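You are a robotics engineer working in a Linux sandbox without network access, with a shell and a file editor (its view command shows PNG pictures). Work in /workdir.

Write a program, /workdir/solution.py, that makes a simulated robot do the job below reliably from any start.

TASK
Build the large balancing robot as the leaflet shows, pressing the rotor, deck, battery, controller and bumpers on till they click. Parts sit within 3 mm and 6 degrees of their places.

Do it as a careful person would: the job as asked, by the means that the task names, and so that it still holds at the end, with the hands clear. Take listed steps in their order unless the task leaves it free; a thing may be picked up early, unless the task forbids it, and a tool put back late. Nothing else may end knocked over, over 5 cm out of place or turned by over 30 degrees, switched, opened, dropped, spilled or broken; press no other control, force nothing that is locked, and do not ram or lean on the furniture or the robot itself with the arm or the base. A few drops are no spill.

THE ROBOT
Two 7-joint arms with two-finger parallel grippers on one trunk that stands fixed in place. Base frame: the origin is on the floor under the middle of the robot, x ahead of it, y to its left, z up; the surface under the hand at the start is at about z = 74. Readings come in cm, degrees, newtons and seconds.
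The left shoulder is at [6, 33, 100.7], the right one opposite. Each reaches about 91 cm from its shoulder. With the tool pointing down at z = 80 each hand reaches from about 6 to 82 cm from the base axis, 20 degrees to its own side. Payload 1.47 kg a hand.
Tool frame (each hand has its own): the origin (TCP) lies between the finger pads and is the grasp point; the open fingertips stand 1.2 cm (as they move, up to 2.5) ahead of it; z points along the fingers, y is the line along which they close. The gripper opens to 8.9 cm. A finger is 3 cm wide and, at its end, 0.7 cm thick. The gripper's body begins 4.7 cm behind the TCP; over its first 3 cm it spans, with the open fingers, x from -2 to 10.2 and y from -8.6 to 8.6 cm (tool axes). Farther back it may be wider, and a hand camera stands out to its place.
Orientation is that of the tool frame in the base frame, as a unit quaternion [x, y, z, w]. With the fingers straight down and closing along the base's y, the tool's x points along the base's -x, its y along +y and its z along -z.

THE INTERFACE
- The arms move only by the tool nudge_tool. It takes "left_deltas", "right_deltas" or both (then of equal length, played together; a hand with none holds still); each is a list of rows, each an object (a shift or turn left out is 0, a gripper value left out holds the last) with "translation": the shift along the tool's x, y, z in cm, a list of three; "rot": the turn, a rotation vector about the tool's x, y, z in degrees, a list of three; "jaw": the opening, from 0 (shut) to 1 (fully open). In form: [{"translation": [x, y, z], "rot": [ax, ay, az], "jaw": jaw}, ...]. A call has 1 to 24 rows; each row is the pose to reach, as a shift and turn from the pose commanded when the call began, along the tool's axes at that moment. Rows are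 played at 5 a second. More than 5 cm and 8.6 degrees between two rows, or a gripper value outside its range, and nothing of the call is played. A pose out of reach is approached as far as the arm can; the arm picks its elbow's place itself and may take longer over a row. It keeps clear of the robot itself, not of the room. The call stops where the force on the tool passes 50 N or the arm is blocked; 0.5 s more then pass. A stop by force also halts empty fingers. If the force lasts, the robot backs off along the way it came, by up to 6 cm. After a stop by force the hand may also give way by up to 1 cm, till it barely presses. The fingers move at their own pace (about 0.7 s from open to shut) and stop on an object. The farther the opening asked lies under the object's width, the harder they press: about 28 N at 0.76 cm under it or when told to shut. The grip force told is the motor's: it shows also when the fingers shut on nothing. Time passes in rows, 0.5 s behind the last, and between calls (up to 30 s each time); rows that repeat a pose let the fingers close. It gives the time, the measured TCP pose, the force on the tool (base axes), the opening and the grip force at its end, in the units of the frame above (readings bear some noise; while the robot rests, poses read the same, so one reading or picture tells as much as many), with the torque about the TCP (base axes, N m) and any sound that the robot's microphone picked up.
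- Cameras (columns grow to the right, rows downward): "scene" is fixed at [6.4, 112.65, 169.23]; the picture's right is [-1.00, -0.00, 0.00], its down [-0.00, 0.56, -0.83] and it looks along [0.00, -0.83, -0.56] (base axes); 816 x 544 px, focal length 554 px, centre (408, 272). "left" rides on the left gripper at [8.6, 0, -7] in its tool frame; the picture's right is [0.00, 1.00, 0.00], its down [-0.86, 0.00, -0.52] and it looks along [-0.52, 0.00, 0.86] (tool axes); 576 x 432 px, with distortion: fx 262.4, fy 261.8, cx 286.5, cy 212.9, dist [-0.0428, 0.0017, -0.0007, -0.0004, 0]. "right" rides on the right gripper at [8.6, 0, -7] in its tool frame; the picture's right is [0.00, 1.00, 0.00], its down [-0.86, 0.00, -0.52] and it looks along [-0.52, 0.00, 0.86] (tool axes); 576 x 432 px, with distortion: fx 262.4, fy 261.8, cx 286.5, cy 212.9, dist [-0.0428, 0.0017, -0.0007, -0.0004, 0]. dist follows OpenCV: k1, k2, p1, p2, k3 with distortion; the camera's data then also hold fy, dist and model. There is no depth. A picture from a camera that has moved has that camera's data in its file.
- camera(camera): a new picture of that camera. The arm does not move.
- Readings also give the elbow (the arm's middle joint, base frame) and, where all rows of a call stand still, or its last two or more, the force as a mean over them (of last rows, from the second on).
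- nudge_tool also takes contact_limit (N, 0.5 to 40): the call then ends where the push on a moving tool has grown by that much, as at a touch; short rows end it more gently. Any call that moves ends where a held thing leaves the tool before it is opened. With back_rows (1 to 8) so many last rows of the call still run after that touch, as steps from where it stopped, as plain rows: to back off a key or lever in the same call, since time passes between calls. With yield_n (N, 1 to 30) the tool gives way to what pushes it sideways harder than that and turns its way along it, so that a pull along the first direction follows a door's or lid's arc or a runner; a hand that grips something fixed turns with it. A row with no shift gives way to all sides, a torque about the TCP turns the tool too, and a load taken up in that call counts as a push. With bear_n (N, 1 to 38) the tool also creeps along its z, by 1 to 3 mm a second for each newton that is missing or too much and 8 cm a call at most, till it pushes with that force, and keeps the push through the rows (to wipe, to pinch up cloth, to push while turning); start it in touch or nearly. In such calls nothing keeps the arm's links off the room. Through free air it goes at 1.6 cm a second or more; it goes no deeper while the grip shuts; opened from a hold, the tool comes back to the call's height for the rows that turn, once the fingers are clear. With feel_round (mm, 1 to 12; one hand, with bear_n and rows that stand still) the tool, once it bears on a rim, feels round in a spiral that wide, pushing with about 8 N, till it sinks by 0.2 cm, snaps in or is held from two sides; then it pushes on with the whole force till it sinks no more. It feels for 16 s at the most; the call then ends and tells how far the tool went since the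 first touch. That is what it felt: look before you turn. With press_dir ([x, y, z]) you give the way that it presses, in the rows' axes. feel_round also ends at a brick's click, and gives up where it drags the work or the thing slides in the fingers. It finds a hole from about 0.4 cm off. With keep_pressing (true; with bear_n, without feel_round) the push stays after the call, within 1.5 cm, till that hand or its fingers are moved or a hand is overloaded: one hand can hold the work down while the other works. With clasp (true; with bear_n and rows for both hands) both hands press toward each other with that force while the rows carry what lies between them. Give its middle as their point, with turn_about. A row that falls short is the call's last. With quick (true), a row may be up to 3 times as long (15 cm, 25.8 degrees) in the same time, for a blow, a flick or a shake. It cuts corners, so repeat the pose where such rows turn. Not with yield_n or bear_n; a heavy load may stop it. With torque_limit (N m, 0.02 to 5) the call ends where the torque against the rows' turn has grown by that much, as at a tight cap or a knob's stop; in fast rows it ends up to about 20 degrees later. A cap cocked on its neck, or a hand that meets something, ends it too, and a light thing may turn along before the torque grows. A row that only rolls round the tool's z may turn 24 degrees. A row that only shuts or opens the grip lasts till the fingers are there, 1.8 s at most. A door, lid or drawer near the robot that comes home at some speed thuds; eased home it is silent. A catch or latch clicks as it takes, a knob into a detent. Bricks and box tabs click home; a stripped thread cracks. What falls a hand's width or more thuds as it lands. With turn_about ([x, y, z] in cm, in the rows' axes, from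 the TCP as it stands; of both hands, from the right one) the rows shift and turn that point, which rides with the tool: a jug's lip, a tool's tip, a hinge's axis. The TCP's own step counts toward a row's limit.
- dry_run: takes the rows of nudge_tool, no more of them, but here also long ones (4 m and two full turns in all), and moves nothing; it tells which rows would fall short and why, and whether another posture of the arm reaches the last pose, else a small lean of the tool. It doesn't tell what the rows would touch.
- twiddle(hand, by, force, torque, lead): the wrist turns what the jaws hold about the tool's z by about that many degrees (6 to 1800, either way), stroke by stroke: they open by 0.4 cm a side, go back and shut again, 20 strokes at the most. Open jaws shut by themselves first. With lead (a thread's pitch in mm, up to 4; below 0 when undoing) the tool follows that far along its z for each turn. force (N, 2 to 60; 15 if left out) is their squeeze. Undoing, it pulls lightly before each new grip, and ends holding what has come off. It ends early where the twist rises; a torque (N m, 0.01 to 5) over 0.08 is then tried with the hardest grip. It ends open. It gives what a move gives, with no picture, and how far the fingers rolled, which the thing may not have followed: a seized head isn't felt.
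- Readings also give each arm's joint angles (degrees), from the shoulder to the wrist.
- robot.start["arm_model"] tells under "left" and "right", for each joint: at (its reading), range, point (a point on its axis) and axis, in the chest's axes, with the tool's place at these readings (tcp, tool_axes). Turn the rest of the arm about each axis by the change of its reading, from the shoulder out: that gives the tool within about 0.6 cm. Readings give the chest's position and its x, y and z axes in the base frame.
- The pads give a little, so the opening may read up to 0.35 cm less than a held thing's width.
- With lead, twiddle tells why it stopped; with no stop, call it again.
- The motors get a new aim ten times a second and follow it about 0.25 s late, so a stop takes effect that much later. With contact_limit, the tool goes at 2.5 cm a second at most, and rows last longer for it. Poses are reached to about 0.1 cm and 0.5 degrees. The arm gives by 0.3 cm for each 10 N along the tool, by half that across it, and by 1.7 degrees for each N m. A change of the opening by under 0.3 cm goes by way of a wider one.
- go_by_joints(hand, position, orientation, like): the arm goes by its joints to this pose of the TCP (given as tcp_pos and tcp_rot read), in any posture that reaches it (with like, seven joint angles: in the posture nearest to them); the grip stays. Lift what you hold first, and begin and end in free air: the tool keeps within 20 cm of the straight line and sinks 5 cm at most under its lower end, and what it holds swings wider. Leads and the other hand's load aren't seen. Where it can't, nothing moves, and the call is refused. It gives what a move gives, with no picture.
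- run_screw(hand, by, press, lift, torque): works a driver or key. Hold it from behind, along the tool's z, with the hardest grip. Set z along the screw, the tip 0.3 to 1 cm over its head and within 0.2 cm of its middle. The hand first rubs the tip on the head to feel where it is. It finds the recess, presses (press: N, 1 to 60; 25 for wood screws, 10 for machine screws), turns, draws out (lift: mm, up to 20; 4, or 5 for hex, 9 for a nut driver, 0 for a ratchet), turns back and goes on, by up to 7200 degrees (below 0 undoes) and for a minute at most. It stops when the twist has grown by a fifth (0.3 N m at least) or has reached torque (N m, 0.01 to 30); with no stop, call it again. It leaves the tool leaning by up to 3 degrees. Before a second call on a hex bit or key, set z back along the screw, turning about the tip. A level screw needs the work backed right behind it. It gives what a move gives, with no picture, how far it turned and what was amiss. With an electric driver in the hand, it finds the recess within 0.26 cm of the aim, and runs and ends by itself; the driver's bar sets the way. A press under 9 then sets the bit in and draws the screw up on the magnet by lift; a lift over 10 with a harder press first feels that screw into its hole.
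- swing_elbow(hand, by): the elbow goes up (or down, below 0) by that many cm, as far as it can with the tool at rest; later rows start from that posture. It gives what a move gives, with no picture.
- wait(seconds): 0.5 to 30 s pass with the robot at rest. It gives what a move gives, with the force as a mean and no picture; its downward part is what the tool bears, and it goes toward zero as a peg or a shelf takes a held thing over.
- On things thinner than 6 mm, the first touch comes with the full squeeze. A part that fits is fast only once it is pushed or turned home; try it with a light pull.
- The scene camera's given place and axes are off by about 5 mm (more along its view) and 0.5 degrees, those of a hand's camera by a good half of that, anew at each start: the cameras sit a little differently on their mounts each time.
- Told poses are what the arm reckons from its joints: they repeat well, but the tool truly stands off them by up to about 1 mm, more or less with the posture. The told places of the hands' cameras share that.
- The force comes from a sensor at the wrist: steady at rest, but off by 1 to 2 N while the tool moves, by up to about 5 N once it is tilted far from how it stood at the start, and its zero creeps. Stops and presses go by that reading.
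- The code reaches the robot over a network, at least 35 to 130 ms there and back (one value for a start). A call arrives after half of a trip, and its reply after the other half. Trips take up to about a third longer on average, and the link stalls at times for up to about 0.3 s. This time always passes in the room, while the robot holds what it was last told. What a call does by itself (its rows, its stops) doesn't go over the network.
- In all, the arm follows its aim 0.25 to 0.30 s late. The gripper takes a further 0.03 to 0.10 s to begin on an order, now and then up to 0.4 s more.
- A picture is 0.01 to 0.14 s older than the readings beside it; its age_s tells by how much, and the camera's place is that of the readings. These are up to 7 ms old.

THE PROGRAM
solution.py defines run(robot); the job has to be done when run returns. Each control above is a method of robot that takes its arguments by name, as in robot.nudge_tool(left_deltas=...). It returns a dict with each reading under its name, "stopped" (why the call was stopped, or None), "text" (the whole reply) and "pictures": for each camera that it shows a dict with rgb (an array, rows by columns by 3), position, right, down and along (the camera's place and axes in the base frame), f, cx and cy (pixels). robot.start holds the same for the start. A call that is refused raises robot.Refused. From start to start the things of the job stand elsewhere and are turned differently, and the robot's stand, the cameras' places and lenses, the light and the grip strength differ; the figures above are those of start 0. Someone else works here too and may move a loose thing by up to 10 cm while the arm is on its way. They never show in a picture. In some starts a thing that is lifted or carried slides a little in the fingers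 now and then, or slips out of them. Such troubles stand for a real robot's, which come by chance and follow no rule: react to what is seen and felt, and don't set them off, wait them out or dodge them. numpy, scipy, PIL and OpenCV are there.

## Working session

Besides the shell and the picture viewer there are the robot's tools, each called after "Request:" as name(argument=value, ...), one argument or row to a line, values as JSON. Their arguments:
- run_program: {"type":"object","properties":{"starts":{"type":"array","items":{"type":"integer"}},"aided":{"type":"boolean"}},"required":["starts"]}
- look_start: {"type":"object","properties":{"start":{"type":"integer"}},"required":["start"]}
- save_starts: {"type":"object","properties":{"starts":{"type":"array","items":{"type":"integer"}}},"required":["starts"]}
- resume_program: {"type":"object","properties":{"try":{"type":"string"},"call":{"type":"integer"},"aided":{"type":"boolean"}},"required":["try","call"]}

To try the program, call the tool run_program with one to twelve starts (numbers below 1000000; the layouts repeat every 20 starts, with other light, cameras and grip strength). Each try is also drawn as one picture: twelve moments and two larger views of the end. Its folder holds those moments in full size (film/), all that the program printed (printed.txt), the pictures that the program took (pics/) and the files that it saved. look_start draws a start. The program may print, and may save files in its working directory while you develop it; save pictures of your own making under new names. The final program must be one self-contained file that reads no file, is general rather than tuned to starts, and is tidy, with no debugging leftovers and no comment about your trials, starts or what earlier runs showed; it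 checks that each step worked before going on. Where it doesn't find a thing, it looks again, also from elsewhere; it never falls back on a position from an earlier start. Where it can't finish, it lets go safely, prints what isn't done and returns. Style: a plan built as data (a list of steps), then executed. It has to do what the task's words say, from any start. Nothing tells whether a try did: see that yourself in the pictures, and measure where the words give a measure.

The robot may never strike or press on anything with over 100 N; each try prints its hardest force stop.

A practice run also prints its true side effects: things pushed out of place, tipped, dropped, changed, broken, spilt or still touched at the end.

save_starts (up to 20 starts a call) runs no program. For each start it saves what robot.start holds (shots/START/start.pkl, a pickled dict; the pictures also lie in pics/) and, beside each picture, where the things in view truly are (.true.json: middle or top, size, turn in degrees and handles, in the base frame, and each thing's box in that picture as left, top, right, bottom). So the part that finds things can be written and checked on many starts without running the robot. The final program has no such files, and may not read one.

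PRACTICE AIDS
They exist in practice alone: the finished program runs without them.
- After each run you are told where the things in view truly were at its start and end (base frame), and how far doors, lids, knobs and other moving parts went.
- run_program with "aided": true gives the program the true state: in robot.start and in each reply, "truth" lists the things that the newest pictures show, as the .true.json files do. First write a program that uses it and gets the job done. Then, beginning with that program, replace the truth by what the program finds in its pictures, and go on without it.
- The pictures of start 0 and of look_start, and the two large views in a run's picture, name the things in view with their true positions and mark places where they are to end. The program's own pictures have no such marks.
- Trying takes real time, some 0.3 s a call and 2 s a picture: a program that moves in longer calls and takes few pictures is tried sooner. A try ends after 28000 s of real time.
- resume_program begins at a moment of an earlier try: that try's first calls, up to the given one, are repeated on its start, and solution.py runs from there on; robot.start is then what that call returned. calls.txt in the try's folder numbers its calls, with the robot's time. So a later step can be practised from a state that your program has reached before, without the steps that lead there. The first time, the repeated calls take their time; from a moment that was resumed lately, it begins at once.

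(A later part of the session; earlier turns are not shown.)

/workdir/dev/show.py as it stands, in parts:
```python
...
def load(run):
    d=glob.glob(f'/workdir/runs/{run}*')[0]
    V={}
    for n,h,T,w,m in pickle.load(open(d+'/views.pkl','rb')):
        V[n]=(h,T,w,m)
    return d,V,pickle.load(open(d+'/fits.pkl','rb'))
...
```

```bash
cd /workdir; ls runs/030_start65 runs/030_start65/pics | head -60; cat dev/show.py; cat dev/dv.py; cat mkdev.sh; cat dev/x4.py; cat dev/trace.py
```

```text
runs/030_start65:
calls.txt
film
film.png
fits.pkl
holds.pkl
pics
printed.txt
solution.py
trace.txt
truth.pkl
views.pkl

runs/030_start65/pics:
000_left.json
000_left.png
000_right.json
000_right.png
000_scene.json
000_scene.png
004_right.json
004_right.png
006_right.json
006_right.png
009_right.json
009_right.png
011_right.json
011_right.png
015_left.json
015_left.png
018_left.json
018_left.png
020_left.json
020_left.png
023_left.json
023_left.png
026_left.json
026_left.png
028_left.json
028_left.png
031_left.json
031_left.png
033_left.json
033_left.png
037_right.json
037_right.png
040_right.json
040_right.png
042_right.json
042_right.png
045_right.json
045_right.png
048_right.json
048_right.png
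050_right.json
050_right.png
053_right.json
053_right.png
055_right.json
055_right.png
# usage: show.py run cols size N[:kind] ...   overlays of the logged fits on picture N
from dv import *
def load(run):
    d=glob.glob(f'/workdir/runs/{run}*')[0]
    V={}
    for n,h,T,w,m in pickle.load(open(d+'/views.pkl','rb')):
        V[n]=(h,T,w,m)
    return d,V,pickle.load(open(d+'/fits.pkl','rb'))
def view_of(d,V,n,mount=None):
    h,T,w,m=V[n]; f=sorted(glob.glob(f'{d}/pics/*_{h}.png'),key=lambda p:int(os.path.basename(p).split('_')[0])); idx=[k for k in sorted(V) if V[k][0]==h].index(n)
    v=View(pic(f[idx+1][:-4]),T[:3,3],m if mount is None else mount,hand_mask(round(w,1))); v.table=table_of(d); v.n=n; return v
@functools.cache
def table_of(d):
    t=pickle.load(open(d+'/scene.pkl','rb'))['table']
    return footprint(GRID[t] if t.dtype==bool else t)
mk=lambda L:[Thing(k,SHAPES[k.replace('lost ','')],T) for k,T in L]
if __name__=='__main__':
    d,V,F=load(sys.argv[1]); cols,size=int(sys.argv[2]),int(sys.argv[3]); ims=[]
    for a in sys.argv[4:]:
        n,_,kind=a.partition(':'); n=int(n); v=view_of(d,V,n)
        fs=[f for f in F if n in f[0] and (not kind or f[1][0][0].startswith(kind.rstrip('+')))]
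        if not fs: ims.append(cv2.resize(np.clip(v.image*1.2,0,255).astype(np.uint8)[::-1,::-1],None,fx=size/576,fy=size/576)); continue
        _,th,sc,s=fs[-1]; th,sc=mk(th),mk(sc)
        im=np.ascontiguousarray(overlay(v,th,th+sc,size=size,wire=kind.endswith('+')))
        cv2.putText(im,'%d %s %.2f'%(n,th[0].kind,s),(3,12),0,0.45,(255,255,255)); ims.append(im)
    sheet(ims,cols)
import sys,glob,json,os,pickle,time
import numpy as np, cv2
from PIL import Image
_src=''.join(open(f).read() for f in sorted(glob.glob('/workdir/src/[a-y]_*.py')))
exec(compile(_src,'src','exec'),globals())
np.set_printoptions(precision=3,suppress=True,linewidth=200)
def pic(path):
    d=json.load(open(path+'.json')); d['rgb']=np.array(Image.open(path+'.png').convert('RGB')); return d
def thing(kind,x,y,yaw,z=0): return Thing(kind,SHAPES[kind],pose(x,y,TABLE_Z+z,yaw))
def overlay(view,things,scene,S=4,pad=15,box_=None,wire=False,size=None):
    E=[Edges(view,t,scene) for t in things]; E=[e for e in E if len(e)]
    allp=np.concatenate([view.project(apply(t.pose,t.shape.corners)) for t in things])
    allp=allp[allp[:,0]>-98]
    x0,y0=np.maximum(allp.min(0)-pad,0).astype(int); x1,y1=np.minimum(allp.max(0)+pad,[576,432]).astype(int)
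    if box_: x0,y0,x1,y1=box_
    if size: S=size/max(x1-x0,y1-y0,1)
    im=np.clip(255*(np.clip(view.image[y0:y1,x0:x1],0,None)/230.)**0.8,0,255).astype(np.uint8)
    im=cv2.resize(im,None,fx=S,fy=S,interpolation=cv2.INTER_CUBIC)
    f=lambda p:tuple(np.round(((p-[x0,y0]+0.5)*S-0.5)*16).astype(int).tolist())
    if wire:
        for t in things:
            P=apply(t.pose,t.shape.points); eye=view.pose[:3,3]; d=np.linalg.norm(P-eye,axis=1)
            vis=cast(list({id(q):q for q in [t,*scene]}.values())+view.hands(),eye,(P-eye)/d[:,None])[0]>d-0.04
            for p in view.project(P[vis]): cv2.circle(im,f(p),10,(0,255,255),-1,cv2.LINE_AA,4)
    for e in E:
        P,g,o,c=e.measure(3)
        for p,oo,cc in zip(view.project(P),o,c):
            cv2.circle(im,f(p),16,(255,0,255) if cc>0.2 and abs(oo)<0.7 else (255,255,0) if cc>0.2 else (255,0,0),-1,cv2.LINE_AA,4)
    return im[::-1,::-1]
def sheet(ims,cols,out='/workdir/v/m.png'):
    w=max(i.shape[1] for i in ims);h=max(i.shape[0] for i in ims)
    M=np.zeros((h*((len(ims)+cols-1)//cols),w*cols,3),np.uint8)
    for k,im in enumerate(ims): M[k//cols*h:k//cols*h+im.shape[0],k%cols*w:k%cols*w+im.shape[1]]=im
    Image.fromarray(M).save(out)
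def pp(T): 
    e=Rotation.from_matrix(T[:3,:3]).as_euler('ZYX',degrees=True)
    return '(%.2f %.2f %.2f | %.2f %.2f %.2f)'%(*T[:3,3],*e)
#!/bin/bash
cd /workdir; cat src/[a-z]_*.py dev/trace.py dev/${1:-x4}.py > solution.py; python -c "import ast;ast.parse(open('solution.py').read())"

_co=Builder.carry_out
def carry_out(self,m):
    g=m.grip
    log('== MOVE',g.part.kind,g.arm.name,'from',pp(g.part.pose),'grip',pp(g.tool),'w',g.width,'seat' if m.step else 'pass' if m.taker else 'spot',pp(m.goal),'real %.0f'%(time.time()-T0))
    try: _co(self,m)
    except Exception as e:
        log('!! ',type(e).__name__,e); raise
    finally:
        dump(self); snapshot(self,'scene_%04d.pkl'%NCALL[0])
Builder.carry_out=carry_out
_mh=Builder.measure_hold
def measure_hold(self,arm,views):
    QUIET[0]=True; g0=arm.gripped; t0=time.time(); n0=len(FITS)
    HOLDS.append(dict(views=[(v.n,v.pose.copy()) for v in views],kind=arm.load.kind,gripped=g0,hold=arm.hold,width=arm.held_width,scene=[(t.kind,t.pose.copy()) for t in self.without(arm.load)],partner=(arm.partner.pose.copy(),arm.partner.width),own=(arm.pose.copy(),arm.width)))
    r=_mh(self,arm,views); QUIET[0]=False
    sh=[f[3] for f in FITS[n0:]]; del FITS[n0+1:]
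    FITS[n0]=(FITS[n0][0],[(arm.load.kind,views[0].tool@arm.hold)],FITS[n0][2],sh[0])
    log('     hold',r,'%.1fs'%(time.time()-t0),'shares',np.array([sh[0],max(sh)]),'SLID' if arm.gripped is not g0 else '','vs gripped',untwist(arm.hold@inv(g0)),'foot',arm.hold[:3,3]-g0[:3,3])
    return r
Builder.measure_hold=measure_hold
_loc=locate
def locate(thing,guesses,views,others):
    QUIET[0]=True; n0=len(FITS); T,s=_loc(thing,guesses,views,others); QUIET[0]=False; del FITS[n0:]
    FITS.append(([v.n for v in views],[(thing.kind,T)],[(t.kind,t.pose.copy()) for t in others],s))
    log('  LOCATE',thing.kind,'share %.2f'%s,pp(T),'middle',apply(T,thing.shape.middle),'views',[v.n for v in views]); return T,s
_run=run
_init=Builder.__init__
B=[None]
def init(self,robot): _init(self,robot); B[0]=self
Builder.__init__=init
_sv=Builder.survey
def survey(self):
    _sv(self)
    for a in self.arms: log('mount',a.name,untwist(a.mount))
    snapshot(self,'scene.pkl'); log('real %.0f'%(time.time()-T0))
Builder.survey=survey
def run(robot):
    try: _run(Spy(robot))
    finally:
        dump(B[0]); log('END real %.0f'%(time.time()-T0), 'floor',pp(B[0].floor.pose) if B[0].floor else None)


# ================= dev tracing
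import time, pickle
T0=time.time()
np.set_printoptions(precision=2,suppress=True,linewidth=200)
def pp(T):
    e=Rotation.from_matrix(T[:3,:3]).as_euler('ZYX',degrees=True)
    return '(%.2f %.2f %.2f | %.2f %.2f %.2f)'%(*T[:3,3],*e)
LOGF=open('trace.txt','w')
def log(*a):
    print(*a,file=LOGF,flush=True)
def extra(reply):
    return ['CONTACT '+l[11:17] if 'as much as was asked' in l else l[:200] for l in reply['text'].split('\n') if l and not l.startswith(('left_','right_','chest','time_s','left joints','right joints'))]
VIEWS=[]; NCALL=[0]; TRUTH=[]; LAST=[None]
KIND={'cube floor plate':'floor','slotted post':'post','plain face':'plain face','blue drive face':'drive face','cube top plate':'top','brass rotor':'rotor','orange deck':'deck','black battery':'battery','green controller':'controller','round bumper':'bumper'}
class Spy:
    def __init__(s,rb): s.rb=rb; s.start=rb.start; s.Refused=rb.Refused
    def __getattr__(s,k): return getattr(s.rb,k)
    def call(s,name,k):
        try: r=getattr(s.rb,name)(**k)
        except s.rb.Refused as e:
            NCALL[0]+=1; log('  #%d REFUSED'%NCALL[0],name,str(k)[:200],e); raise
        NCALL[0]+=1; LAST[0]=r
        if r.get('truth'): TRUTH.append((NCALL[0],r['truth']))
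        return r
    def camera(s,**k):
        r=s.call('camera',k); x=[l for l in r['text'].split('\n') if 'heard' in l]; log('  #%d %s look'%(NCALL[0],k['camera'][0]),*x); return r
    def go_by_joints(s,**k):
        r=s.call('go_by_joints',k); h=k['hand']
        log('  #%d %s t=%.0f joints ->'%(NCALL[0],h[0],r['time_s']),r[h+'_tcp_pos'],np.round(r[h+'_joint angles']).astype(int),'Fz',r[h+'_ft_force'][2],'w',r[h+'_width'],*extra(r)); return r
    def nudge_tool(s,**k):
        r=s.call('nudge_tool',k); h='left' if 'left_deltas' in k else 'right'; rows=k.pop(h+'_deltas')
        log('  #%d %s t=%.0f n=%d %s%s%s ->'%(NCALL[0],h[0],r['time_s'],len(rows),np.array(rows[-1]['translation']),' jaw %.1f'%(rows[-1]['jaw']*8.88) if 'jaw' in rows[-1] else '',' '+str(k).replace('contact_limit','lim') if k else ''),r[h+'_tcp_pos'],'F',r[h+'_ft_force'],'w',r[h+'_width'],*extra(r)); return r
_look=Arm.look
def look(self):
    v=_look(self); v.n=NCALL[0]
    VIEWS.append((NCALL[0],self.name,self.pose.copy(),self.width,self.mount.copy()))
    return v
Arm.look=look
FITS=[]; HOLDS=[]; QUIET=[False]
_fit=fit
def fit(things,views,scene,sigma,reaches=(8,4,2,2),frame=None):
    before=things[0].pose.copy()
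    s=_fit(things,views,scene,sigma,reaches,frame)
    if len(views)<=2 or QUIET[0]:
        if not QUIET[0]: log('     fit %s x%d v%d share %.2f %s moved %s'%(things[0].kind,len(things),len(views),s,pp(things[0].pose),untwist(inv(before)@things[0].pose)))
        FITS.append(([v.n for v in views],[(t.kind,t.pose.copy()) for t in things],[(t.kind,t.pose.copy()) for t in scene if t not in things and t.kind!='hand'],s))
    return s
_best=best_fit
def best_fit(things,changes,views,*a):
    s,P=_best(things,changes,views,*a)
    if len(views)>2: log('  found',things[0].kind,'share %.2f'%s,pp(P[0]),'scores',np.array([c[0] for c in changes]))
    return s,P
def dump(b):
    pickle.dump(VIEWS,open('views.pkl','wb')); pickle.dump(FITS,open('fits.pkl','wb')); pickle.dump(TRUTH,open('truth.pkl','wb')); pickle.dump(HOLDS,open('holds.pkl','wb'))
def snapshot(b,name):
    pickle.dump(dict(scene=[(t.kind,t.pose,b.scene.index(t.base) if t.base else None) for t in b.scene],table=b.table.corners,mounts=[a.mount for a in b.arms]),open(name,'wb'))
```

```bash
cd /workdir; cat src/c_vision.py; cat src/b_models.py
```

```text
# ---------------------------------------------------------------- pictures and model fitting

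CAMERA_MOUNT = pose(8.6, 0, -7) @ pose(pitch=-31.14) @ pose(yaw=90)


def balanced(rgb):
    """The picture with brightness and colour cast taken out, judged by the green table."""
    image = rgb.astype(np.float32)
    pixels = cv2.resize(image, None, fx=0.25, fy=0.25, interpolation=cv2.INTER_AREA).reshape(-1, 3)
    r, g, b = pixels.T
    green = (g > 1.15 * r) & (g > 0.98 * b) & (g > 45)
    if green.sum() < 200:
        return image
    return image * (PALETTE[COLOUR_ID['table']] / np.median(pixels[green], 0)).astype(np.float32)


class View:
    """A hand camera's picture. `mount` corrects where the camera is told to be."""

    def __init__(self, picture, tcp, mount, fingers):
        self.image = balanced(picture['rgb'])
        u, _, vt = np.linalg.svd(np.array([picture[k] for k in ('right', 'down', 'along')], float).T)
        self.tool = np.eye(4)
        self.tool[:3, :3], self.tool[:3, 3] = u @ vt @ CAMERA_MOUNT[:3, :3].T, tcp
        self.told = self.tool @ CAMERA_MOUNT
        self.mount, self.pose = mount, self.told @ mount
        self.focal = np.array([picture['f'], picture['fy']])
        self.middle = np.array([picture['cx'], picture['cy']])
        self.dist = np.array(picture['dist'], float)
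        self.fingers, self.others, self.table = fingers, [], None

    def project(self, points):
        """Pixels of points in the base frame; far outside for what the lens cannot see."""
        local = apply(inv(self.pose), points)
        x, y = (local[:, :2] / np.maximum(local[:, 2:], 0.5)).T
        k1, k2, p1, p2 = self.dist[:4]
        r2 = x * x + y * y
        gain = 1 + k1 * r2 + k2 * r2 * r2
        bent = np.c_[x * gain + 2 * p1 * x * y + p2 * (r2 + 2 * x * x),
                     y * gain + p1 * (r2 + 2 * y * y) + 2 * p2 * x * y]
        return np.where(((local[:, 2] > 0.5) & (r2 < 4))[:, None], bent * self.focal + self.middle, -99)

    def inside(self, pixels, margin=0):
        height, width = self.image.shape[:2]
        return np.all((pixels >= margin) & (pixels <= [width - 1 - margin, height - 1 - margin]), -1)

    def sample(self, pixels, image=None):
        return cv2.remap(self.image if image is None else image, pixels.astype(np.float32), None,
                         cv2.INTER_LINEAR, borderMode=cv2.BORDER_REPLICATE)

    def rays(self, pixels):
        (fx, fy), (cx, cy) = self.focal, self.middle
        flat = cv2.undistortPoints(pixels.reshape(-1, 1, 2).astype(float),
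                                   np.array([[fx, 0, cx], [0, fy, cy], [0, 0, 1]]), self.dist)[:, 0]
        return unit(np.c_[flat, np.ones(len(flat))] @ self.pose[:3, :3].T)

    def hands(self):
        return [Thing('hand', self.fingers, self.pose @ inv(self.mount) @ inv(CAMERA_MOUNT)), *self.others]

    def expected(self, scene, rays):
        """Distance and colour of what each ray should meet; the room beyond the table is mostly pale."""
        eye = self.pose[:3, 3]
        depth, colour = cast([*scene, *self.hands()], eye, rays)
        to_table = np.minimum((TABLE_Z - eye[2]) / np.minimum(rays[:, 2], -EPS), 500)
        if self.table:
            beyond = self.table.distance(eye + to_table[:, None] * rays) > 0
            colour[np.isinf(depth) & beyond] = COLOUR_ID['pale']
        return np.minimum(depth, to_table), colour


def colour_axes():
    """For each pair of colours, the weights on R, G and B that tell them apart despite shading."""
    axes = np.zeros((len(PALETTE), len(PALETTE), 3))
    for (i, a), (j, b) in itertools.permutations(enumerate(PALETTE), 2):
        spread = 8.0 ** 2 * np.eye(3) + 0.15 ** 2 * (np.outer(a, a) + np.outer(b, b))
        weights = np.linalg.solve(spread, b - a)
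        axes[i, j] = weights / (weights @ (b - a))
    return axes


COLOUR_AXES = colour_axes()


class Edges:
    """The edges of a thing that a view should show: where its colour meets another."""

    def __init__(self, view, thing, scene):
        self.view, self.thing = view, thing
        eye = view.pose[:3, 3]
        points = apply(thing.pose, thing.shape.points)
        keep = np.flatnonzero(view.inside(view.project(points), 6))
        self.local = np.zeros((0, 3))
        if not len(keep):
            return
        pixel = np.median(np.linalg.norm(points[keep] - eye, axis=1)) / view.focal[0]
        keep = keep[::max(1, int(2.5 * pixel / thing.shape.spacing))]
        depth = np.linalg.norm(points[keep] - eye, axis=1)
        rays = (points[keep] - eye) / depth[:, None]
        across = np.cross(thing.shape.tangents[keep] @ thing.pose[:3, :3].T, rays)
        things = [thing, *(other for other in scene if other is not thing)]
        rows = np.flatnonzero((cast(things + view.hands(), eye, rays)[0] > depth - 0.04)
                              & (np.linalg.norm(across, axis=1) > 0.15))
        across = unit(across[rows]) / view.focal[0]
        beside = np.concatenate([unit(rays[rows] + k * across) for k in (-1.6, -0.1, 0.1, 1.6)])
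        far_a, a, b, far_b = view.expected(things, beside)[1].reshape(4, -1)
        good = (a != b) & (a == far_a) & (b == far_b) & (np.maximum(a, b) != COLOUR_ID['unsure'])
        self.local = thing.shape.points[keep[rows[good]]]
        self.tangents = thing.shape.tangents[keep[rows[good]]]
        self.colours = a[good], b[good]

    def __len__(self):
        return len(self.local)

    def measure(self, reach):
        """Looks up to `reach` pixels to either side of each edge point for the edge.

        Gives the points, how many pixels each moves across its edge per cm of shift, the pixels
        by which the edge was found off, and how clear it was (0 to 1).
        """
        view, T = self.view, self.thing.pose
        points, tangents = apply(T, self.local), self.tangents @ T[:3, :3].T
        pixels = view.project(points)
        jacobian = np.stack([view.project(points + d) - pixels for d in 0.01 * np.eye(3)], 2) * 100
        along = unit(np.einsum('nij,nj->ni', jacobian, tangents))
        normal = np.c_[-along[:, 1], along[:, 0]]
        across = np.einsum('nij,nj->ni', jacobian, np.cross(tangents, points - view.pose[:3, 3]))
        normal *= np.sign(np.sum(normal * across, 1))[:, None]
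        steps = np.arange(-reach - 3, reach + 3.1, 0.5)
        lines = pixels[:, None] + steps[None, :, None] * normal[:, None]
        profile = sum(view.sample(lines + k * along[:, None]) for k in (-1, 0, 1)) / 3
        signal = np.einsum('nsc,nc->ns', profile, COLOUR_AXES[self.colours])
        slope = 2 * gaussian_filter1d(signal, 1.6, axis=1, order=1, mode='nearest')
        left, mid, right = slope[:, 5:-7], slope[:, 6:-6], slope[:, 7:-5]
        merit = np.where((mid >= left) & (mid > right), np.minimum(mid, 0.2), 0)
        merit = merit * (1 - 0.5 * (steps[6:-6] / reach) ** 2)
        rows, best = np.arange(len(points)), merit.argmax(1)
        left, mid, right = left[rows, best], mid[rows, best], right[rows, best]
        bend = np.minimum(left - 2 * mid + right, -EPS)
        offset = steps[6 + best] + np.clip(0.25 * (left - right) / bend, -0.5, 0.5)
        clear = np.clip((mid - 0.04) / 0.1, 0, 1) * (merit[rows, best] > 0) * view.inside(pixels, 2)
        return points, np.einsum('ni,nij->nj', normal, jacobian), offset, clear

    def found(self):
        """How many of the edge points the picture bears out."""
        if not len(self):
            return 0.0
        _, _, offset, clear = self.measure(3)
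        return float(np.sum((clear > 0.2) * np.exp(-(offset / 1.2) ** 2)))


def twist_columns(frame, points, gradient):
    """Pixels that edge points move per cm and degree of a twist in `frame`."""
    turn = np.radians(np.cross(points - frame[:3, 3], gradient))
    return np.c_[gradient @ frame[:3, :3], turn @ frame[:3, :3]]


def robust_solve(A, offset, clear, sigma, drift, scale):
    """The step that best explains the offsets, given how far each unknown may drift in all."""
    step = np.zeros(len(sigma))
    for width in (2 * scale, scale, scale, scale, scale):
        weight = clear / (1 + ((offset - A @ step) / width) ** 2) ** 2
        H = A.T @ (A * weight[:, None]) + np.diag(sigma ** -2.0)
        step = np.linalg.solve(H, A.T @ (weight * offset) - drift / sigma ** 2)
    return step


def fit(things, views, scene, sigma, reaches=(8, 4, 2, 2), frame=None):
    """Moves the things, as one, to where the views show them; gives the share of edges that fit.

    `sigma` is how far they may be off along and about each axis of `frame` (the first thing's).
    """
    sigma = np.asarray(sigma, float)
    start = frame = things[0].pose if frame is None else frame
    for reach in reaches:
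        seen = [edges for view in views for thing in things if len(edges := Edges(view, thing, scene))]
        if sum(map(len, seen)) < 8:
            return 0.0
        for _ in range(2):
            points, gradient, offset, clear = map(np.concatenate, zip(*(e.measure(reach) for e in seen)))
            step = robust_solve(twist_columns(frame, points, gradient), offset, clear, sigma,
                                untwist(inv(start) @ frame), 0.5 * reach)
            move(things, frame @ twist(step) @ inv(frame))
            frame = frame @ twist(step)
    return sum(edges.found() for edges in seen) / sum(map(len, seen))


def calibrate(views, things, scene, mount, reaches=(6, 4, 3, 2, 2)):
    """Fits how the camera sits on its hand, together with the things that lie on the table."""
    sigma = np.array([0.3] * 3 + [0.3] * 3 + [2, 2, 0.01, 0.02, 0.02, 5] * len(things)
                     + [0.01] * 3 * len(views))
    first_slip = 6 + 6 * len(things)
    slips = np.zeros((len(views), 3))
    starts = [thing.pose for thing in things]
    for reach in reaches:
        blocks = []
        for (v, view), (k, thing) in itertools.product(enumerate(views), enumerate(things)):
            edges = Edges(view, thing, scene)
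            if len(edges):
                points, gradient, offset, clear = edges.measure(reach)
                A = np.zeros((len(points), len(sigma)))
                A[:, :6] = -twist_columns(view.pose, points, gradient)
                A[:, 6 + 6 * k:12 + 6 * k] = twist_columns(thing.pose, points, gradient)
                A[:, first_slip + 3 * v:first_slip + 3 * v + 3] = -gradient
                blocks.append((A, offset, clear))
        drift = np.concatenate([untwist(mount), *(untwist(inv(start) @ thing.pose)
                                                  for start, thing in zip(starts, things)), *slips])
        step = robust_solve(*map(np.concatenate, zip(*blocks)), sigma, drift, 0.5 * reach)
        mount = mount @ twist(step[:6])
        slips += step[first_slip:].reshape(-1, 3)
        for k, thing in enumerate(things):
            thing.pose = thing.pose @ twist(step[6 + 6 * k:12 + 6 * k])
        for view, slip in zip(views, slips):
            view.mount, view.pose = mount, pose(*slip) @ view.told @ mount
    return mount


# ---------------------------------------------------------------- the parts

SIDE = 14.6
ROD_AT = 6.5
CORNERS = [(-ROD_AT, -ROD_AT), (ROD_AT, -ROD_AT), (ROD_AT, ROD_AT), (-ROD_AT, ROD_AT)]
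STANDOFFS = [(-1.4, 4.1), (1.4, 4.1), (-2.0, -3.9), (2.0, -3.9)]
FLOOR_TOP = 1.58
POST_LENGTH = 12.1
POST_PINS, FACE_SLOTS = (-6.9, -2.3, 2.3, 6.9), (-8.4, -2.8, 2.8, 8.4)
UPRIGHT = pose(z=POST_LENGTH / 2, roll=90)


def crossed_frame(side, bar, brace, hub, z0, z1, colour, frame=np.eye(4)):
    """A square frame with two diagonal braces and a square hub."""
    bars = [box(0, (side - bar) / 2, side, bar, z0, z1, colour, frame @ pose(yaw=yaw))
            for yaw in (0, 90, 180, 270)]
    braces = [box(0, 0, (side - bar) * 2 ** 0.5, brace, z0, z1, colour, frame @ pose(yaw=yaw))
              for yaw in (45, -45)]
    return bars + braces + [box(0, 0, hub, hub, z0, z1, colour, frame)]


def walls(x, y, size_x, size_y, thickness, z0, z1, colour):
    return [solid for s in (-0.5, 0.5) for solid in (
        box(x + s * (size_x - thickness), y, thickness, size_y, z0, z1, colour),
        box(x, y + s * (size_y - thickness), size_x, thickness, z0, z1, colour))]


def floor_solids():
    top = FLOOR_TOP
    solids = [box(0, 0, SIDE, SIDE, top - 0.06, top, 'white'),
              box(0, 0, SIDE - 0.1, SIDE - 0.1, 1.35, top - 0.06, 'table'),
              box(0, 7.06, 10.4, 0.52, top - 0.05, top + 0.01, 'blue'),
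              box(7.06, 0, 0.52, 10.4, top - 0.05, top + 0.01, 'blue'),
              disc(0, 0, 3.58, top, 2.4, 'black'), disc(0, 0, 0.5, 2.4, 4.0, 'unsure')]
    for x, y in CORNERS:
        solids += [disc(x, y, 2.2, 0, 1.35, 'unsure'), disc(x, y, 0.5, top, 15.0, 'unsure'),
                   box(x, y, 1.7, 1.7, top - 0.01, top + 0.02, 'unsure')]
    for x, y in STANDOFFS:
        solids += [disc(x, y, 0.6, top, 4.8, 'brass'), disc(x, y, 0.4, 4.8, 5.6, 'unsure')]
    return solids


def deck_solids():
    return [box(0, 0, 5.62, 9.15, 0, 0.4, 'orange'), *walls(0, 1.95, 3.95, 2.55, 0.2, 0.4, 1.55, 'orange'),
            box(0, 1.95, 1.9, 0.7, 0.39, 0.45, 'black'), box(0, -1.22, 2.57, 0.88, 0.4, 1.25, 'black'),
            box(0, -2.73, 3.78, 0.88, 0.4, 1.25, 'black')]


def controller_solids():
    return [box(0, 0, 4.2, 2.6, 0.85, 1.02, 'board'), box(0, 0.75, 2.1, 0.48, 0, 0.85, 'black'),
            box(0, -0.75, 3.38, 0.48, 0, 0.85, 'black'), box(-0.75, 0, 1.9, 1.08, 1.02, 1.35, 'grey'),
            disc(1.2, 0, 0.8, 1.02, 2.02, 'black')]


def post_solids():
    return [box(0, 0, 0.8, 0.8, 0, POST_LENGTH, 'black')] + [
        box(x, y, 0.57, 0.57, 0, POST_LENGTH, 'black') for x in (-0.5, 0.5) for y in (-0.5, 0.5)]


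def face_solids(colour):
    return crossed_frame(POST_LENGTH - 0.02, 1.2, 1.4, 3.6, -0.15, 0.15, colour, UPRIGHT)


SHAPES = {
    'floor': Shape(floor_solids()),
    'rotor': Shape([disc(0, 0, 7.57, 0, 0.45, 'brass'), disc(0, 0, 2.0, 0.45, 1.47, 'brass'),
                    disc(0, 0, 0.52, 1.46, 1.48, 'black')]),
    'deck': Shape(deck_solids()),
    'battery': Shape([box(0, 0, 3.3, 1.95, 0, 6.3, 'black'), box(0, 0, 3.2, 1.96, 3.9, 5.2, 'teal')]),
    'controller': Shape(controller_solids(), 0.1),
    'post': Shape(post_solids()),
    'drive face': Shape(face_solids('blue') + [disc(0, 0, 7.55, 1.05, 1.48, 'brass', UPRIGHT),
                                               disc(0, 0, 3.5, 0.15, 1.05, 'black', UPRIGHT)]),
    'plain face': Shape(face_solids('steel')),
    'top': Shape(crossed_frame(SIDE, 1.62, 1.42, 3.63, 0.27, 0.3, 'grey')
                 + [disc(0, 0, 2.5, 0.3, 1.62, 'black'), disc(0, 0, 1.55, 1.62, 1.82, 'red')]),
    'bumper': Shape([disc(0, 0, 2.19, 0, 1.0, 'grey'), disc(0, 0, 1.98, 1.0, 1.22, 'grey'),
                     disc(0, 0, 1.2, 1.22, 1.42, 'grey'), disc(0, 0, 0.5, -0.005, 0.01, 'black')], 0.1),
    'post rack': Shape([box(0, 0, 4.95, 18.0, 0, 1.4, 'wood')]
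                       + [disc(0, y, 0.45, 1.4, 3.9, 'unsure') for y in POST_PINS]),
    'face rack': Shape([box(0, 0, 13.2, 21.0, 0, 1.2, 'wood')]
                       + [box(x, y + side, 2.0, 0.5, 1.2, 3.3, 'unsure')
                          for x in (-5.4, 5.4) for y in FACE_SLOTS for side in (-0.45, 0.45)]),
    'leaflet': Shape([box(0, 14.85, 42, 29.7, -0.3, 0, 'pale', pose(z=0.3, roll=60)),
                      box(0, 10.5, 42, 20, 0, 0.3, 'unsure'), box(0, 15.5, 42, 1, 0, 25, 'unsure')], 0.4),
    'shoulder': Shape([disc(0, 0, 15, 0, 34, 'unsure')], 1.0),
}
RACKED = {
    'post rack': [('post', pose(0, y, 1.4)) for y in POST_PINS],
    'face rack': [('drive face' if y > 0 else 'plain face', pose(0, y, 1.2)) for y in FACE_SLOTS],
}


def unpacked(kind):
    """A thing of this kind, facing the robot, and what stands in it."""
    first = Thing(kind, SHAPES[kind], pose(z=TABLE_Z, yaw=-90))
    return [first] + [Thing(part, SHAPES[part], first.pose @ T, first) for part, T in RACKED.get(kind, [])]


def tip_reach(width):
    """How far the fingertips stand ahead of the TCP: the fingers swing on 5.5 cm links."""
    return float(np.sqrt(5.5 ** 2 - (width / 2 - 0.94) ** 2) - 3.0)


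@functools.cache
def hand_mask(width):
    """What of the gripper hides things from its camera at this opening, with a margin, in the tool frame."""
    tip = tip_reach(width)
    solids = [box(0.6, 0, 5.6, 10.6, -9, -4.55, 'unsure')]
    for side in (-1, 1):
        solids += [box(0, side * (width / 2 + 0.3), 3.24, 0.84, tip - 3.7, tip + 0.12, 'unsure'),
                   box(0, side * (width / 2 + 0.7), 2.6, 1.5, tip - 5, tip - 0.8, 'unsure'),
                   box(0, side * (width / 4 + 3.2), 3.0, 6.4, -5, tip - 3.4, 'unsure')]
    return Shape(solids, 2.0)


@functools.cache
def hand_body(width):
    """The room that the gripper and its camera take at this opening, drawn on far up the arm."""
    solids = [box(0, 0, 7.2, 10.8, -30, -4.7, 'unsure'), box(7.3, 0, 7.8, 3.0, -30, -6.1, 'unsure'),
              box(-4.6, 0, 3.0, 3.2, -30, -7.9, 'unsure')]
    for yaw in (0, 180):
        frame = pose(yaw=yaw) @ pose(y=width / 2, z=tip_reach(width), yaw=90, roll=-90)
        solids += [Solid([(0, 0), (0.6, 0), (1.2, 1), (1.2, 3.4), (0, 3.4)], -1.5, 1.5, 'unsure', frame),
                   Solid([(0, 3.4), (1.6, 3.4), (5.2, 5.6), (5.2, 30), (0, 30)], -1.5, 1.5, 'unsure', frame)]
    return Shape(solids, 0.6)
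```

```bash
cd /workdir; cat runs/030_start65/trace.txt | grep -v '^  #' | cut -c1-200; cat runs/030_start65/printed.txt | head; cat src/e_arm.py
```

```text
  found floor share 0.35 (46.44 6.34 74.00 | -81.13 0.00 0.00) scores [0.19 0.19 0.18 0.18 0.16 0.16 0.15 0.59 0.59 0.59 0.59]
  found top share 0.41 (46.53 -20.95 74.03 | -100.46 -0.00 0.00) scores [0.19 0.18 0.17 0.16 0.14 0.14 0.14 0.55]
  found deck share 0.46 (33.65 -43.59 74.00 | 110.09 0.00 0.00) scores [0.29 0.18 0.15 0.13 0.13 0.13 0.13 0.37 0.37]
  found rotor share 0.39 (31.67 -8.08 74.00 | -84.10 0.00 -0.00) scores [0.22 0.21 0.19 0.18 0.17 0.17 0.17 0.5 ]
  found face rack share 0.62 (48.03 36.78 74.00 | -68.43 0.00 -0.01) scores [0.27 0.23 0.15 0.15 0.15 0.15 0.15 0.37]
  found post rack share 0.75 (38.93 21.95 74.00 | -94.13 -0.00 -0.00) scores [0.47 0.47 0.39 0.39 0.38 0.38 0.38 0.54]
  found leaflet share 0.88 (67.31 2.94 74.01 | -97.12 0.01 0.01) scores [0.55 0.48 0.48 0.48 0.47 0.45 0.44 0.56]
  found battery share 0.06 (80.96 -53.12 74.00 | 179.48 -0.00 -0.00) scores [0.52 0.52 0.51 0.5  0.5  0.46 0.46 0.53]
  found battery share 0.12 (80.94 -51.66 74.00 | -179.40 0.00 0.00) scores [0.54 0.53 0.53 0.53 0.52 0.52 0.52 0.54]
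END real 302 floor (46.44 6.23 73.99 | -77.68 -0.00 0.00)
Traceback (most recent call last):
  File "solution.py", line 2112, in run
    try: _run(Spy(robot))
         ~~~~^^^^^^^^^^^^
  File "solution.py", line 2161, in _run
    b=Builder(robot); steps=list(PLAN); b.survey(); b.persist(b.prepare); skip=set()


# ---------------------------------------------------------------- the arms

SHOULDERS = {'left': np.array([6.0, 33.0, 100.7]), 'right': np.array([6.0, -33.0, 100.7])}
WRIST_BEHIND, WRIST_ASIDE, ARM_SPAN = 24.7, 7.6, 63.3
ROLL_RANGE = 155.0
FULL_WIDTH = 8.88
DOWN = pose(pitch=180)
FINEST_STEP = np.array([0.1, 0.1, 0.1, 0.5, 0.5, 0.5])
HAND_ENDS = np.array([[x, y, 2.5] for x in (-1.5, 1.5) for y in (-5, 5)] + [[11.2, 0, -6.1]])


class Setback(Exception):
    """A move did not work out; `thing` has to be found anew before the next try."""

    def __init__(self, reason, thing=None):
        super().__init__(reason)
        self.thing = thing


def tool_pose(x, y, z, yaw, lean=0.0):
    """Fingers down. At yaw 0 the camera is on the robot's side; `lean` lifts the fingers from it."""
    return pose(x, y, z, yaw) @ pose(pitch=-lean) @ DOWN


def lean_of(T):
    return float(np.degrees(np.arccos(np.clip(-T[2, 2], -1, 1))))


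def at_height(T, z):
    return raised(T, z - T[2, 3])


def backed(T, distance):
    return T @ pose(z=-distance)


def line(start, end, step):
    """A straight path in rows of at most `step` cm and 8 degrees, with a half step at each end."""
    change = untwist(inv(start) @ end)
    count = max(np.linalg.norm(change[:3]) / step, np.linalg.norm(change[3:]) / 8.0)
    steps = np.r_[0.5, np.ones(int(np.ceil(count)) - 1), 0.5] if count > 0.5 else np.ones(1)
    return [start @ twist(change * share) for share in np.cumsum(steps) / steps.sum()]


class Arm:
    """One arm with its gripper and camera.

    `pose` is where the tool reads, `aim` where it was last sent; they differ by the arm's finest step.
    While it has a `load`, `gripped` is the load's pose in the tool frame as it was gripped or last
    came to rest in the fingers, and `hold` is that pose as last measured.
    """

    def __init__(self, robot, name):
        self.robot, self.name, self.partner = robot, name, None
        self.shoulder = SHOULDERS[name]
        self.mount, self.table = np.eye(4), None
        self.clicks, self.stopped, self.refused = 0, None, []
        self.load = self.gripped = self.hold = self.held_width = self.aim = None
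        self.read(robot.start)

    def read(self, reply):
        self.pose = np.eye(4)
        self.pose[:3, :3] = Rotation.from_quat(reply[self.name + '_tcp_rot']).as_matrix()
        self.pose[:3, 3] = reply[self.name + '_tcp_pos']
        self.width = reply[self.name + '_width']
        if self.aim is None or np.any(np.abs(untwist(inv(self.aim) @ self.pose)) > 1.5 * FINEST_STEP):
            self.aim = self.pose
        if self.load:
            self.load.pose = self.pose @ self.hold

    def note(self, reply, aim):
        """Takes in the reply to a move of this arm, and checks that neither hand has lost its load."""
        self.stopped = reply['stopped']
        self.aim = None if self.stopped else aim
        self.clicks += bool(re.search('heard:.*(snap|click)', reply['text']))
        self.read(reply)
        self.partner.read(reply)
        for arm in self, self.partner:
            if arm.load and arm.width < arm.held_width / 2:
                load, arm.load = arm.load, None
                raise Setback(f'the {load.kind} left the fingers', load)

    def look(self):
        picture = self.robot.camera(camera=self.name)['pictures'][self.name]
        view = View(picture, self.pose[:3, 3], self.mount, hand_mask(round(self.width, 1)))
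        view.others, view.table = [self.partner.hand()], self.table
        return view

    def hand(self, T=None, width=None):
        """The hand as a thing in the way, where it is or at T."""
        return Thing('hand', hand_body(round(self.width if width is None else width, 1)),
                     self.pose if T is None else T)

    def ends(self, T):
        """Where the outermost points of the hand and its load are from the TCP, with the tool at T."""
        points = np.r_[HAND_ENDS, apply(self.hold, self.load.shape.corners)] if self.load else HAND_ENDS
        return points @ T[:3, :3].T

    def plumb(self, T):
        """T with the fingers turned straight down, and raised so that nothing hangs lower for it."""
        down = about(T[:3, 3], turn_onto(T[:3, 2], DOWN[:3, 2])) @ T
        return raised(down, max(0, self.ends(T)[:, 2].min() - self.ends(down)[:, 2].min()))

    def distance(self, xy):
        return np.linalg.norm(xy - self.shoulder[:2], axis=-1)

    def bearing(self, point):
        dx, dy = point[:2] - self.shoulder[:2]
        return float(np.degrees(np.arctan2(dy, dx)))

    def heading(self, T):
        """The bearing of the wrist with the tool at T."""
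        return self.bearing(backed(T, WRIST_BEHIND)[:3, 3])

    def roll(self, T):
        """The last joint's turn from the middle of its range, with the elbow upright."""
        x, y, _ = pose(yaw=self.heading(T), pitch=20)[:3, 0] @ T[:3, :3]
        return float(np.degrees(np.arctan2(y, x)))

    def rolled(self, x, y, z, roll):
        return tool_pose(x, y, z, self.bearing(np.array([x, y])) + roll + 180)

    def stretch(self, T):
        """Distance from the shoulder to the wrist with the tool at T."""
        towards = T[:3, 3] - WRIST_BEHIND * T[:3, 2] - self.shoulder
        along = towards @ T[:3, 2]
        return float(np.hypot(along, np.linalg.norm(towards - along * T[:3, 2]) - WRIST_ASIDE))

    def reaches(self, T, span=ARM_SPAN):
        refused = any(np.linalg.norm(T[:2, 3] - other[:2, 3]) < 3 and np.abs(T[:3, :3] - other[:3, :3]).max() < 0.4
                      for other in self.refused)
        return 13 < self.stretch(T) <= span and abs(self.roll(T)) <= ROLL_RANGE and not refused

    def way(self, T):
        """Points of the arc round the shoulder along which the joints take the tool to T."""
        angles = np.radians(np.linspace(self.bearing(self.pose[:2, 3]), self.bearing(T[:2, 3]), 30))
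        radii = np.linspace(self.distance(self.pose[:2, 3]), self.distance(T[:2, 3]), 30)
        return self.shoulder[:2] + radii[:, None] * np.c_[np.cos(angles), np.sin(angles)]

    def play(self, poses, width=None, **options):
        """One call that takes the tool through these poses."""
        rows = []
        for T in poses:
            step = untwist(inv(self.aim) @ T)
            rows.append({'translation': step[:3].tolist(), 'rot': step[3:].tolist()})
            if width is not None:
                rows[-1]['jaw'] = float(np.clip(width / FULL_WIDTH, 0, 1))
        self.note(self.robot.nudge_tool(**{self.name + '_deltas': rows}, **options), poses[-1])

    def go(self, T, step=4.0, limit=None):
        """Goes straight to T; False if the tool was stopped, or met a force of `limit`."""
        options = {} if limit is None else {'contact_limit': limit}
        for _ in range(10):
            rows = line(self.aim, T, step)
            self.play(rows[:24], **options)
            if self.stopped or len(rows) <= 24:
                break
        return not self.stopped

    def to_height(self, z, step, limit):
        return self.go(at_height(self.aim, z), step, limit)

    def ease(self, z, step, limit):
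        """Goes up or down to z, and gives way to the side where the load binds."""
        for _ in range(2):
            if self.to_height(z, step, limit):
                return True
            self.play([self.aim] * 4, yield_n=1.5)
            self.aim = self.pose
        return self.to_height(z, step, limit)

    def press(self, poses, force, **options):
        """Goes through these poses while bearing straight down with this force."""
        self.play(poses, bear_n=force, press_dir=(-self.pose[2, :3]).tolist(), **options)
        self.aim = self.pose

    def grip(self, width):
        self.play([self.aim] * 3, width)

    def take(self, thing, hold):
        self.load, self.held_width = thing, self.width
        self.hold = self.gripped = hold

    def is_at(self, T):
        off = untwist(inv(T) @ self.pose)
        return np.linalg.norm(off[:3]) < 1 and np.linalg.norm(off[3:]) < 5

    def by_joints(self, T):
        """Goes to T by the joints, with the elbow upright; False if they find no way."""
        side = -float(np.sign(self.shoulder[1]))
        with contextlib.suppress(self.robot.Refused):
            for _ in range(2):
                self.note(self.robot.go_by_joints(
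                    hand=self.name, position=T[:3, 3].tolist(),
                    orientation=Rotation.from_matrix(T[:3, :3]).as_quat().tolist(),
                    like=[side * self.heading(T), 0, 0, 110, 0, 70, -side * self.roll(T)]), T)
                if self.is_at(T):
                    return True
        return False

    def swing(self, T):
        """Goes to T through free air; if need be with the fingers down on the way."""
        if not self.by_joints(T) and self.go(self.plumb(self.aim)) and self.by_joints(self.plumb(T)):
            self.go(T)
        if not self.is_at(T):
            self.refused.append(T)
            raise Setback(f'the {self.name} arm did not get where it was sent')

    def hover(self, T):
        """Goes to a pose close by, across at the greater height; False if the tool met something."""
        top = max(T[2, 3], self.aim[2, 3])
        for stage in at_height(self.aim, top), at_height(T, top), T:
            if np.any(np.abs(untwist(inv(self.aim) @ stage)) > 1.5 * FINEST_STEP) and not self.go(stage, 1.0, 6):
                return False
        return True

    def settle(self, T, tip):
        """Brings a point of the tool frame as near to its place at T as the arm's steps allow."""
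        for _ in range(6):
            point = apply(self.pose, tip)
            off = np.r_[apply(T, tip) - point, untwist(T @ inv(self.pose))[3:]]
            off *= np.abs(off) > FINEST_STEP * (0.55, 0.55, 2, 0.65, 0.65, 0.65)
            if not off.any():
                break
            self.play([about(point, twist(0.7 * off)) @ self.aim])
```

View /workdir/runs/030_start65/pics/000_scene.png

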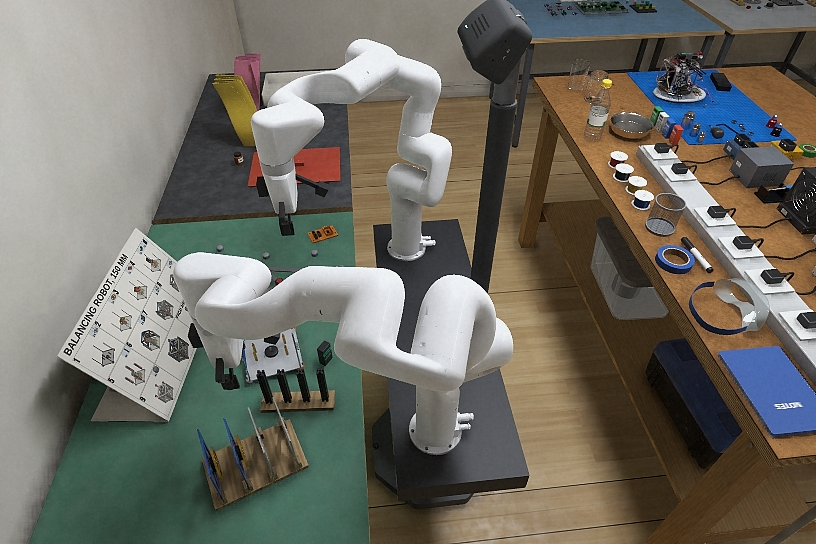

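```bash
cd /workdir/dev; ls ../runs | tr '\n' ' '; echo; for d in ../runs/*; do [ -f $d/views.pkl ] && [ -f $d/truth.pkl ] && echo -n "$(basename $d) "; done; echo; python - <<'E'
import pickle
T=pickle.load(open('/workdir/runs/030_start65/truth.pkl','rb'))
print(len(T)); print(T[0][0]); 
for t in T[0][1]: print(t)
E
ls ../shots/5 ../shots/5/pics
```

```text
002_start1 003_start0 004_start0 005_start0 006_start0 007_start0 007_start1 007_start13 007_start16 007_start3 007_start6 007_start9 008_start0 009_start0 010_start0 011_start0 012_start0 013_start0 014_start12 014_start13 014_start3 014_start8 015_start0 015_start5 015_start8 016_start0 016_start2 016_start6 017_start0 017_start13 017_start3 018_start0 019_start0 019_start2 019_start6 020_start21 020_start35 020_start39 021_start44 021_start47 021_start49 022_start45 022_start46 022_start56 023_start0 024_start0 025_start100 026_start100 026_start120 026_start140 027_start28 027_start30 027_start31 027_start32 027_start34 027_start37 028_start0 028_start100 029_start30 030_start58 030_start62 030_start63 030_start65 030_start72 030_start76 
014_start12 014_start13 014_start3 014_start8 015_start0 015_start5 015_start8 016_start0 016_start2 016_start6 017_start0 017_start13 017_start3 019_start0 019_start2 019_start6 020_start21 020_start35 020_start39 021_start44 021_start47 021_start49 022_start45 022_start46 022_start56 027_start28 027_start30 027_start31 027_start32 027_start34 027_start37 029_start30 030_start58 030_start62 030_start63 030_start65 030_start72 030_start76 
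52
1
{'name': 'cube floor plate', 'centre': [46.5, 6.4, 81.5], 'size': [15.2, 15.2, 15.0], 'yaw': -78.0, 'tilt': 0, 'foot_top_z': [74.0, 89.0]}
{'name': 'slotted post', 'centre': [32.1, 22.3, 81.4], 'size': [1.6, 1.6, 12.1], 'yaw': -94.0, 'tilt': 0, 'foot_top_z': [75.4, 87.5]}
{'name': 'slotted post', 'centre': [36.7, 22.0, 81.4], 'size': [1.6, 1.6, 12.1], 'yaw': -94.0, 'tilt': 0, 'foot_top_z': [75.4, 87.5]}
{'name': 'slotted post', 'centre': [41.3, 21.7, 81.4], 'size': [1.6, 1.6, 12.1], 'yaw': -94.0, 'tilt': 0, 'foot_top_z': [75.4, 87.5]}
{'name': 'slotted post', 'centre': [45.8, 21.4, 81.4], 'size': [1.6, 1.6, 12.1], 'yaw': -94.0, 'tilt': 0, 'foot_top_z': [75.4, 87.5]}
{'name': 'plain face', 'centre': [40.3, 33.6, 81.2], 'size': [12.1, 0.3, 12.1], 'yaw': -68.0, 'tilt': 0, 'foot_top_z': [75.2, 87.3]}
{'name': 'plain face', 'centre': [45.5, 35.7, 81.2], 'size': [12.1, 0.3, 12.1], 'yaw': -68.0, 'tilt': 0, 'foot_top_z': [75.2, 87.3]}
{'name': 'blue drive face', 'centre': [50.0, 37.5, 81.2], 'size': [12.1, 1.7, 12.1], 'yaw': -68.0, 'tilt': 1, 'foot_top_z': [75.2, 87.3]}
{'name': 'blue drive face', 'centre': [55.2, 39.6, 81.2], 'size': [12.1, 1.7, 12.1], 'yaw': -68.0, 'tilt': 1, 'foot_top_z': [75.2, 87.3]}
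{'name': 'cube top plate', 'centre': [46.4, -20.6, 74.9], 'size': [14.6, 14.6, 1.9], 'yaw': 169.0, 'tilt': 0, 'foot_top_z': [74.0, 75.9]}
{'name': 'brass rotor', 'centre': [32.1, -8.4, 74.7], 'size': [7.5, 7.6, 1.5], 'yaw': -83.0, 'tilt': 0, 'foot_top_z': [74.0, 75.5]}
{'name': 'orange deck', 'centre': [33.6, -43.0, 74.8], 'size': [5.6, 9.1, 1.6], 'yaw': 110.0, 'tilt': 0, 'foot_top_z': [74.0, 75.6]}
{'name': 'black battery', 'centre': [32.2, 9.5, 77.2], 'size': [3.4, 2.0, 6.4], 'yaw': 54.0, 'tilt': 0, 'foot_top_z': [74.0, 80.4]}
{'name': 'green controller', 'centre': [58.9, -25.3, 75.0], 'size': [4.2, 2.6, 2.1], 'yaw': -21.0, 'tilt': 0, 'foot_top_z': [74.0, 76.1]}
{'name': 'round bumper', 'centre': [27.4, -25.0, 74.7], 'size': [2.2, 2.2, 1.4], 'yaw': -128.0, 'tilt': 0, 'foot_top_z': [74.0, 75.4]}
{'name': 'round bumper', 'centre': [67.0, -39.0, 74.7], 'size': [2.2, 2.2, 1.4], 'yaw': 175.0, 'tilt': 0, 'foot_top_z': [74.0, 75.4]}
../shots/5:
pics
start.pkl

../shots/5/pics:
000_left.json
000_left.png
000_left.true.json
000_right.json
000_right.png
000_right.true.json
000_scene.json
000_scene.png
000_scene.true.json
```

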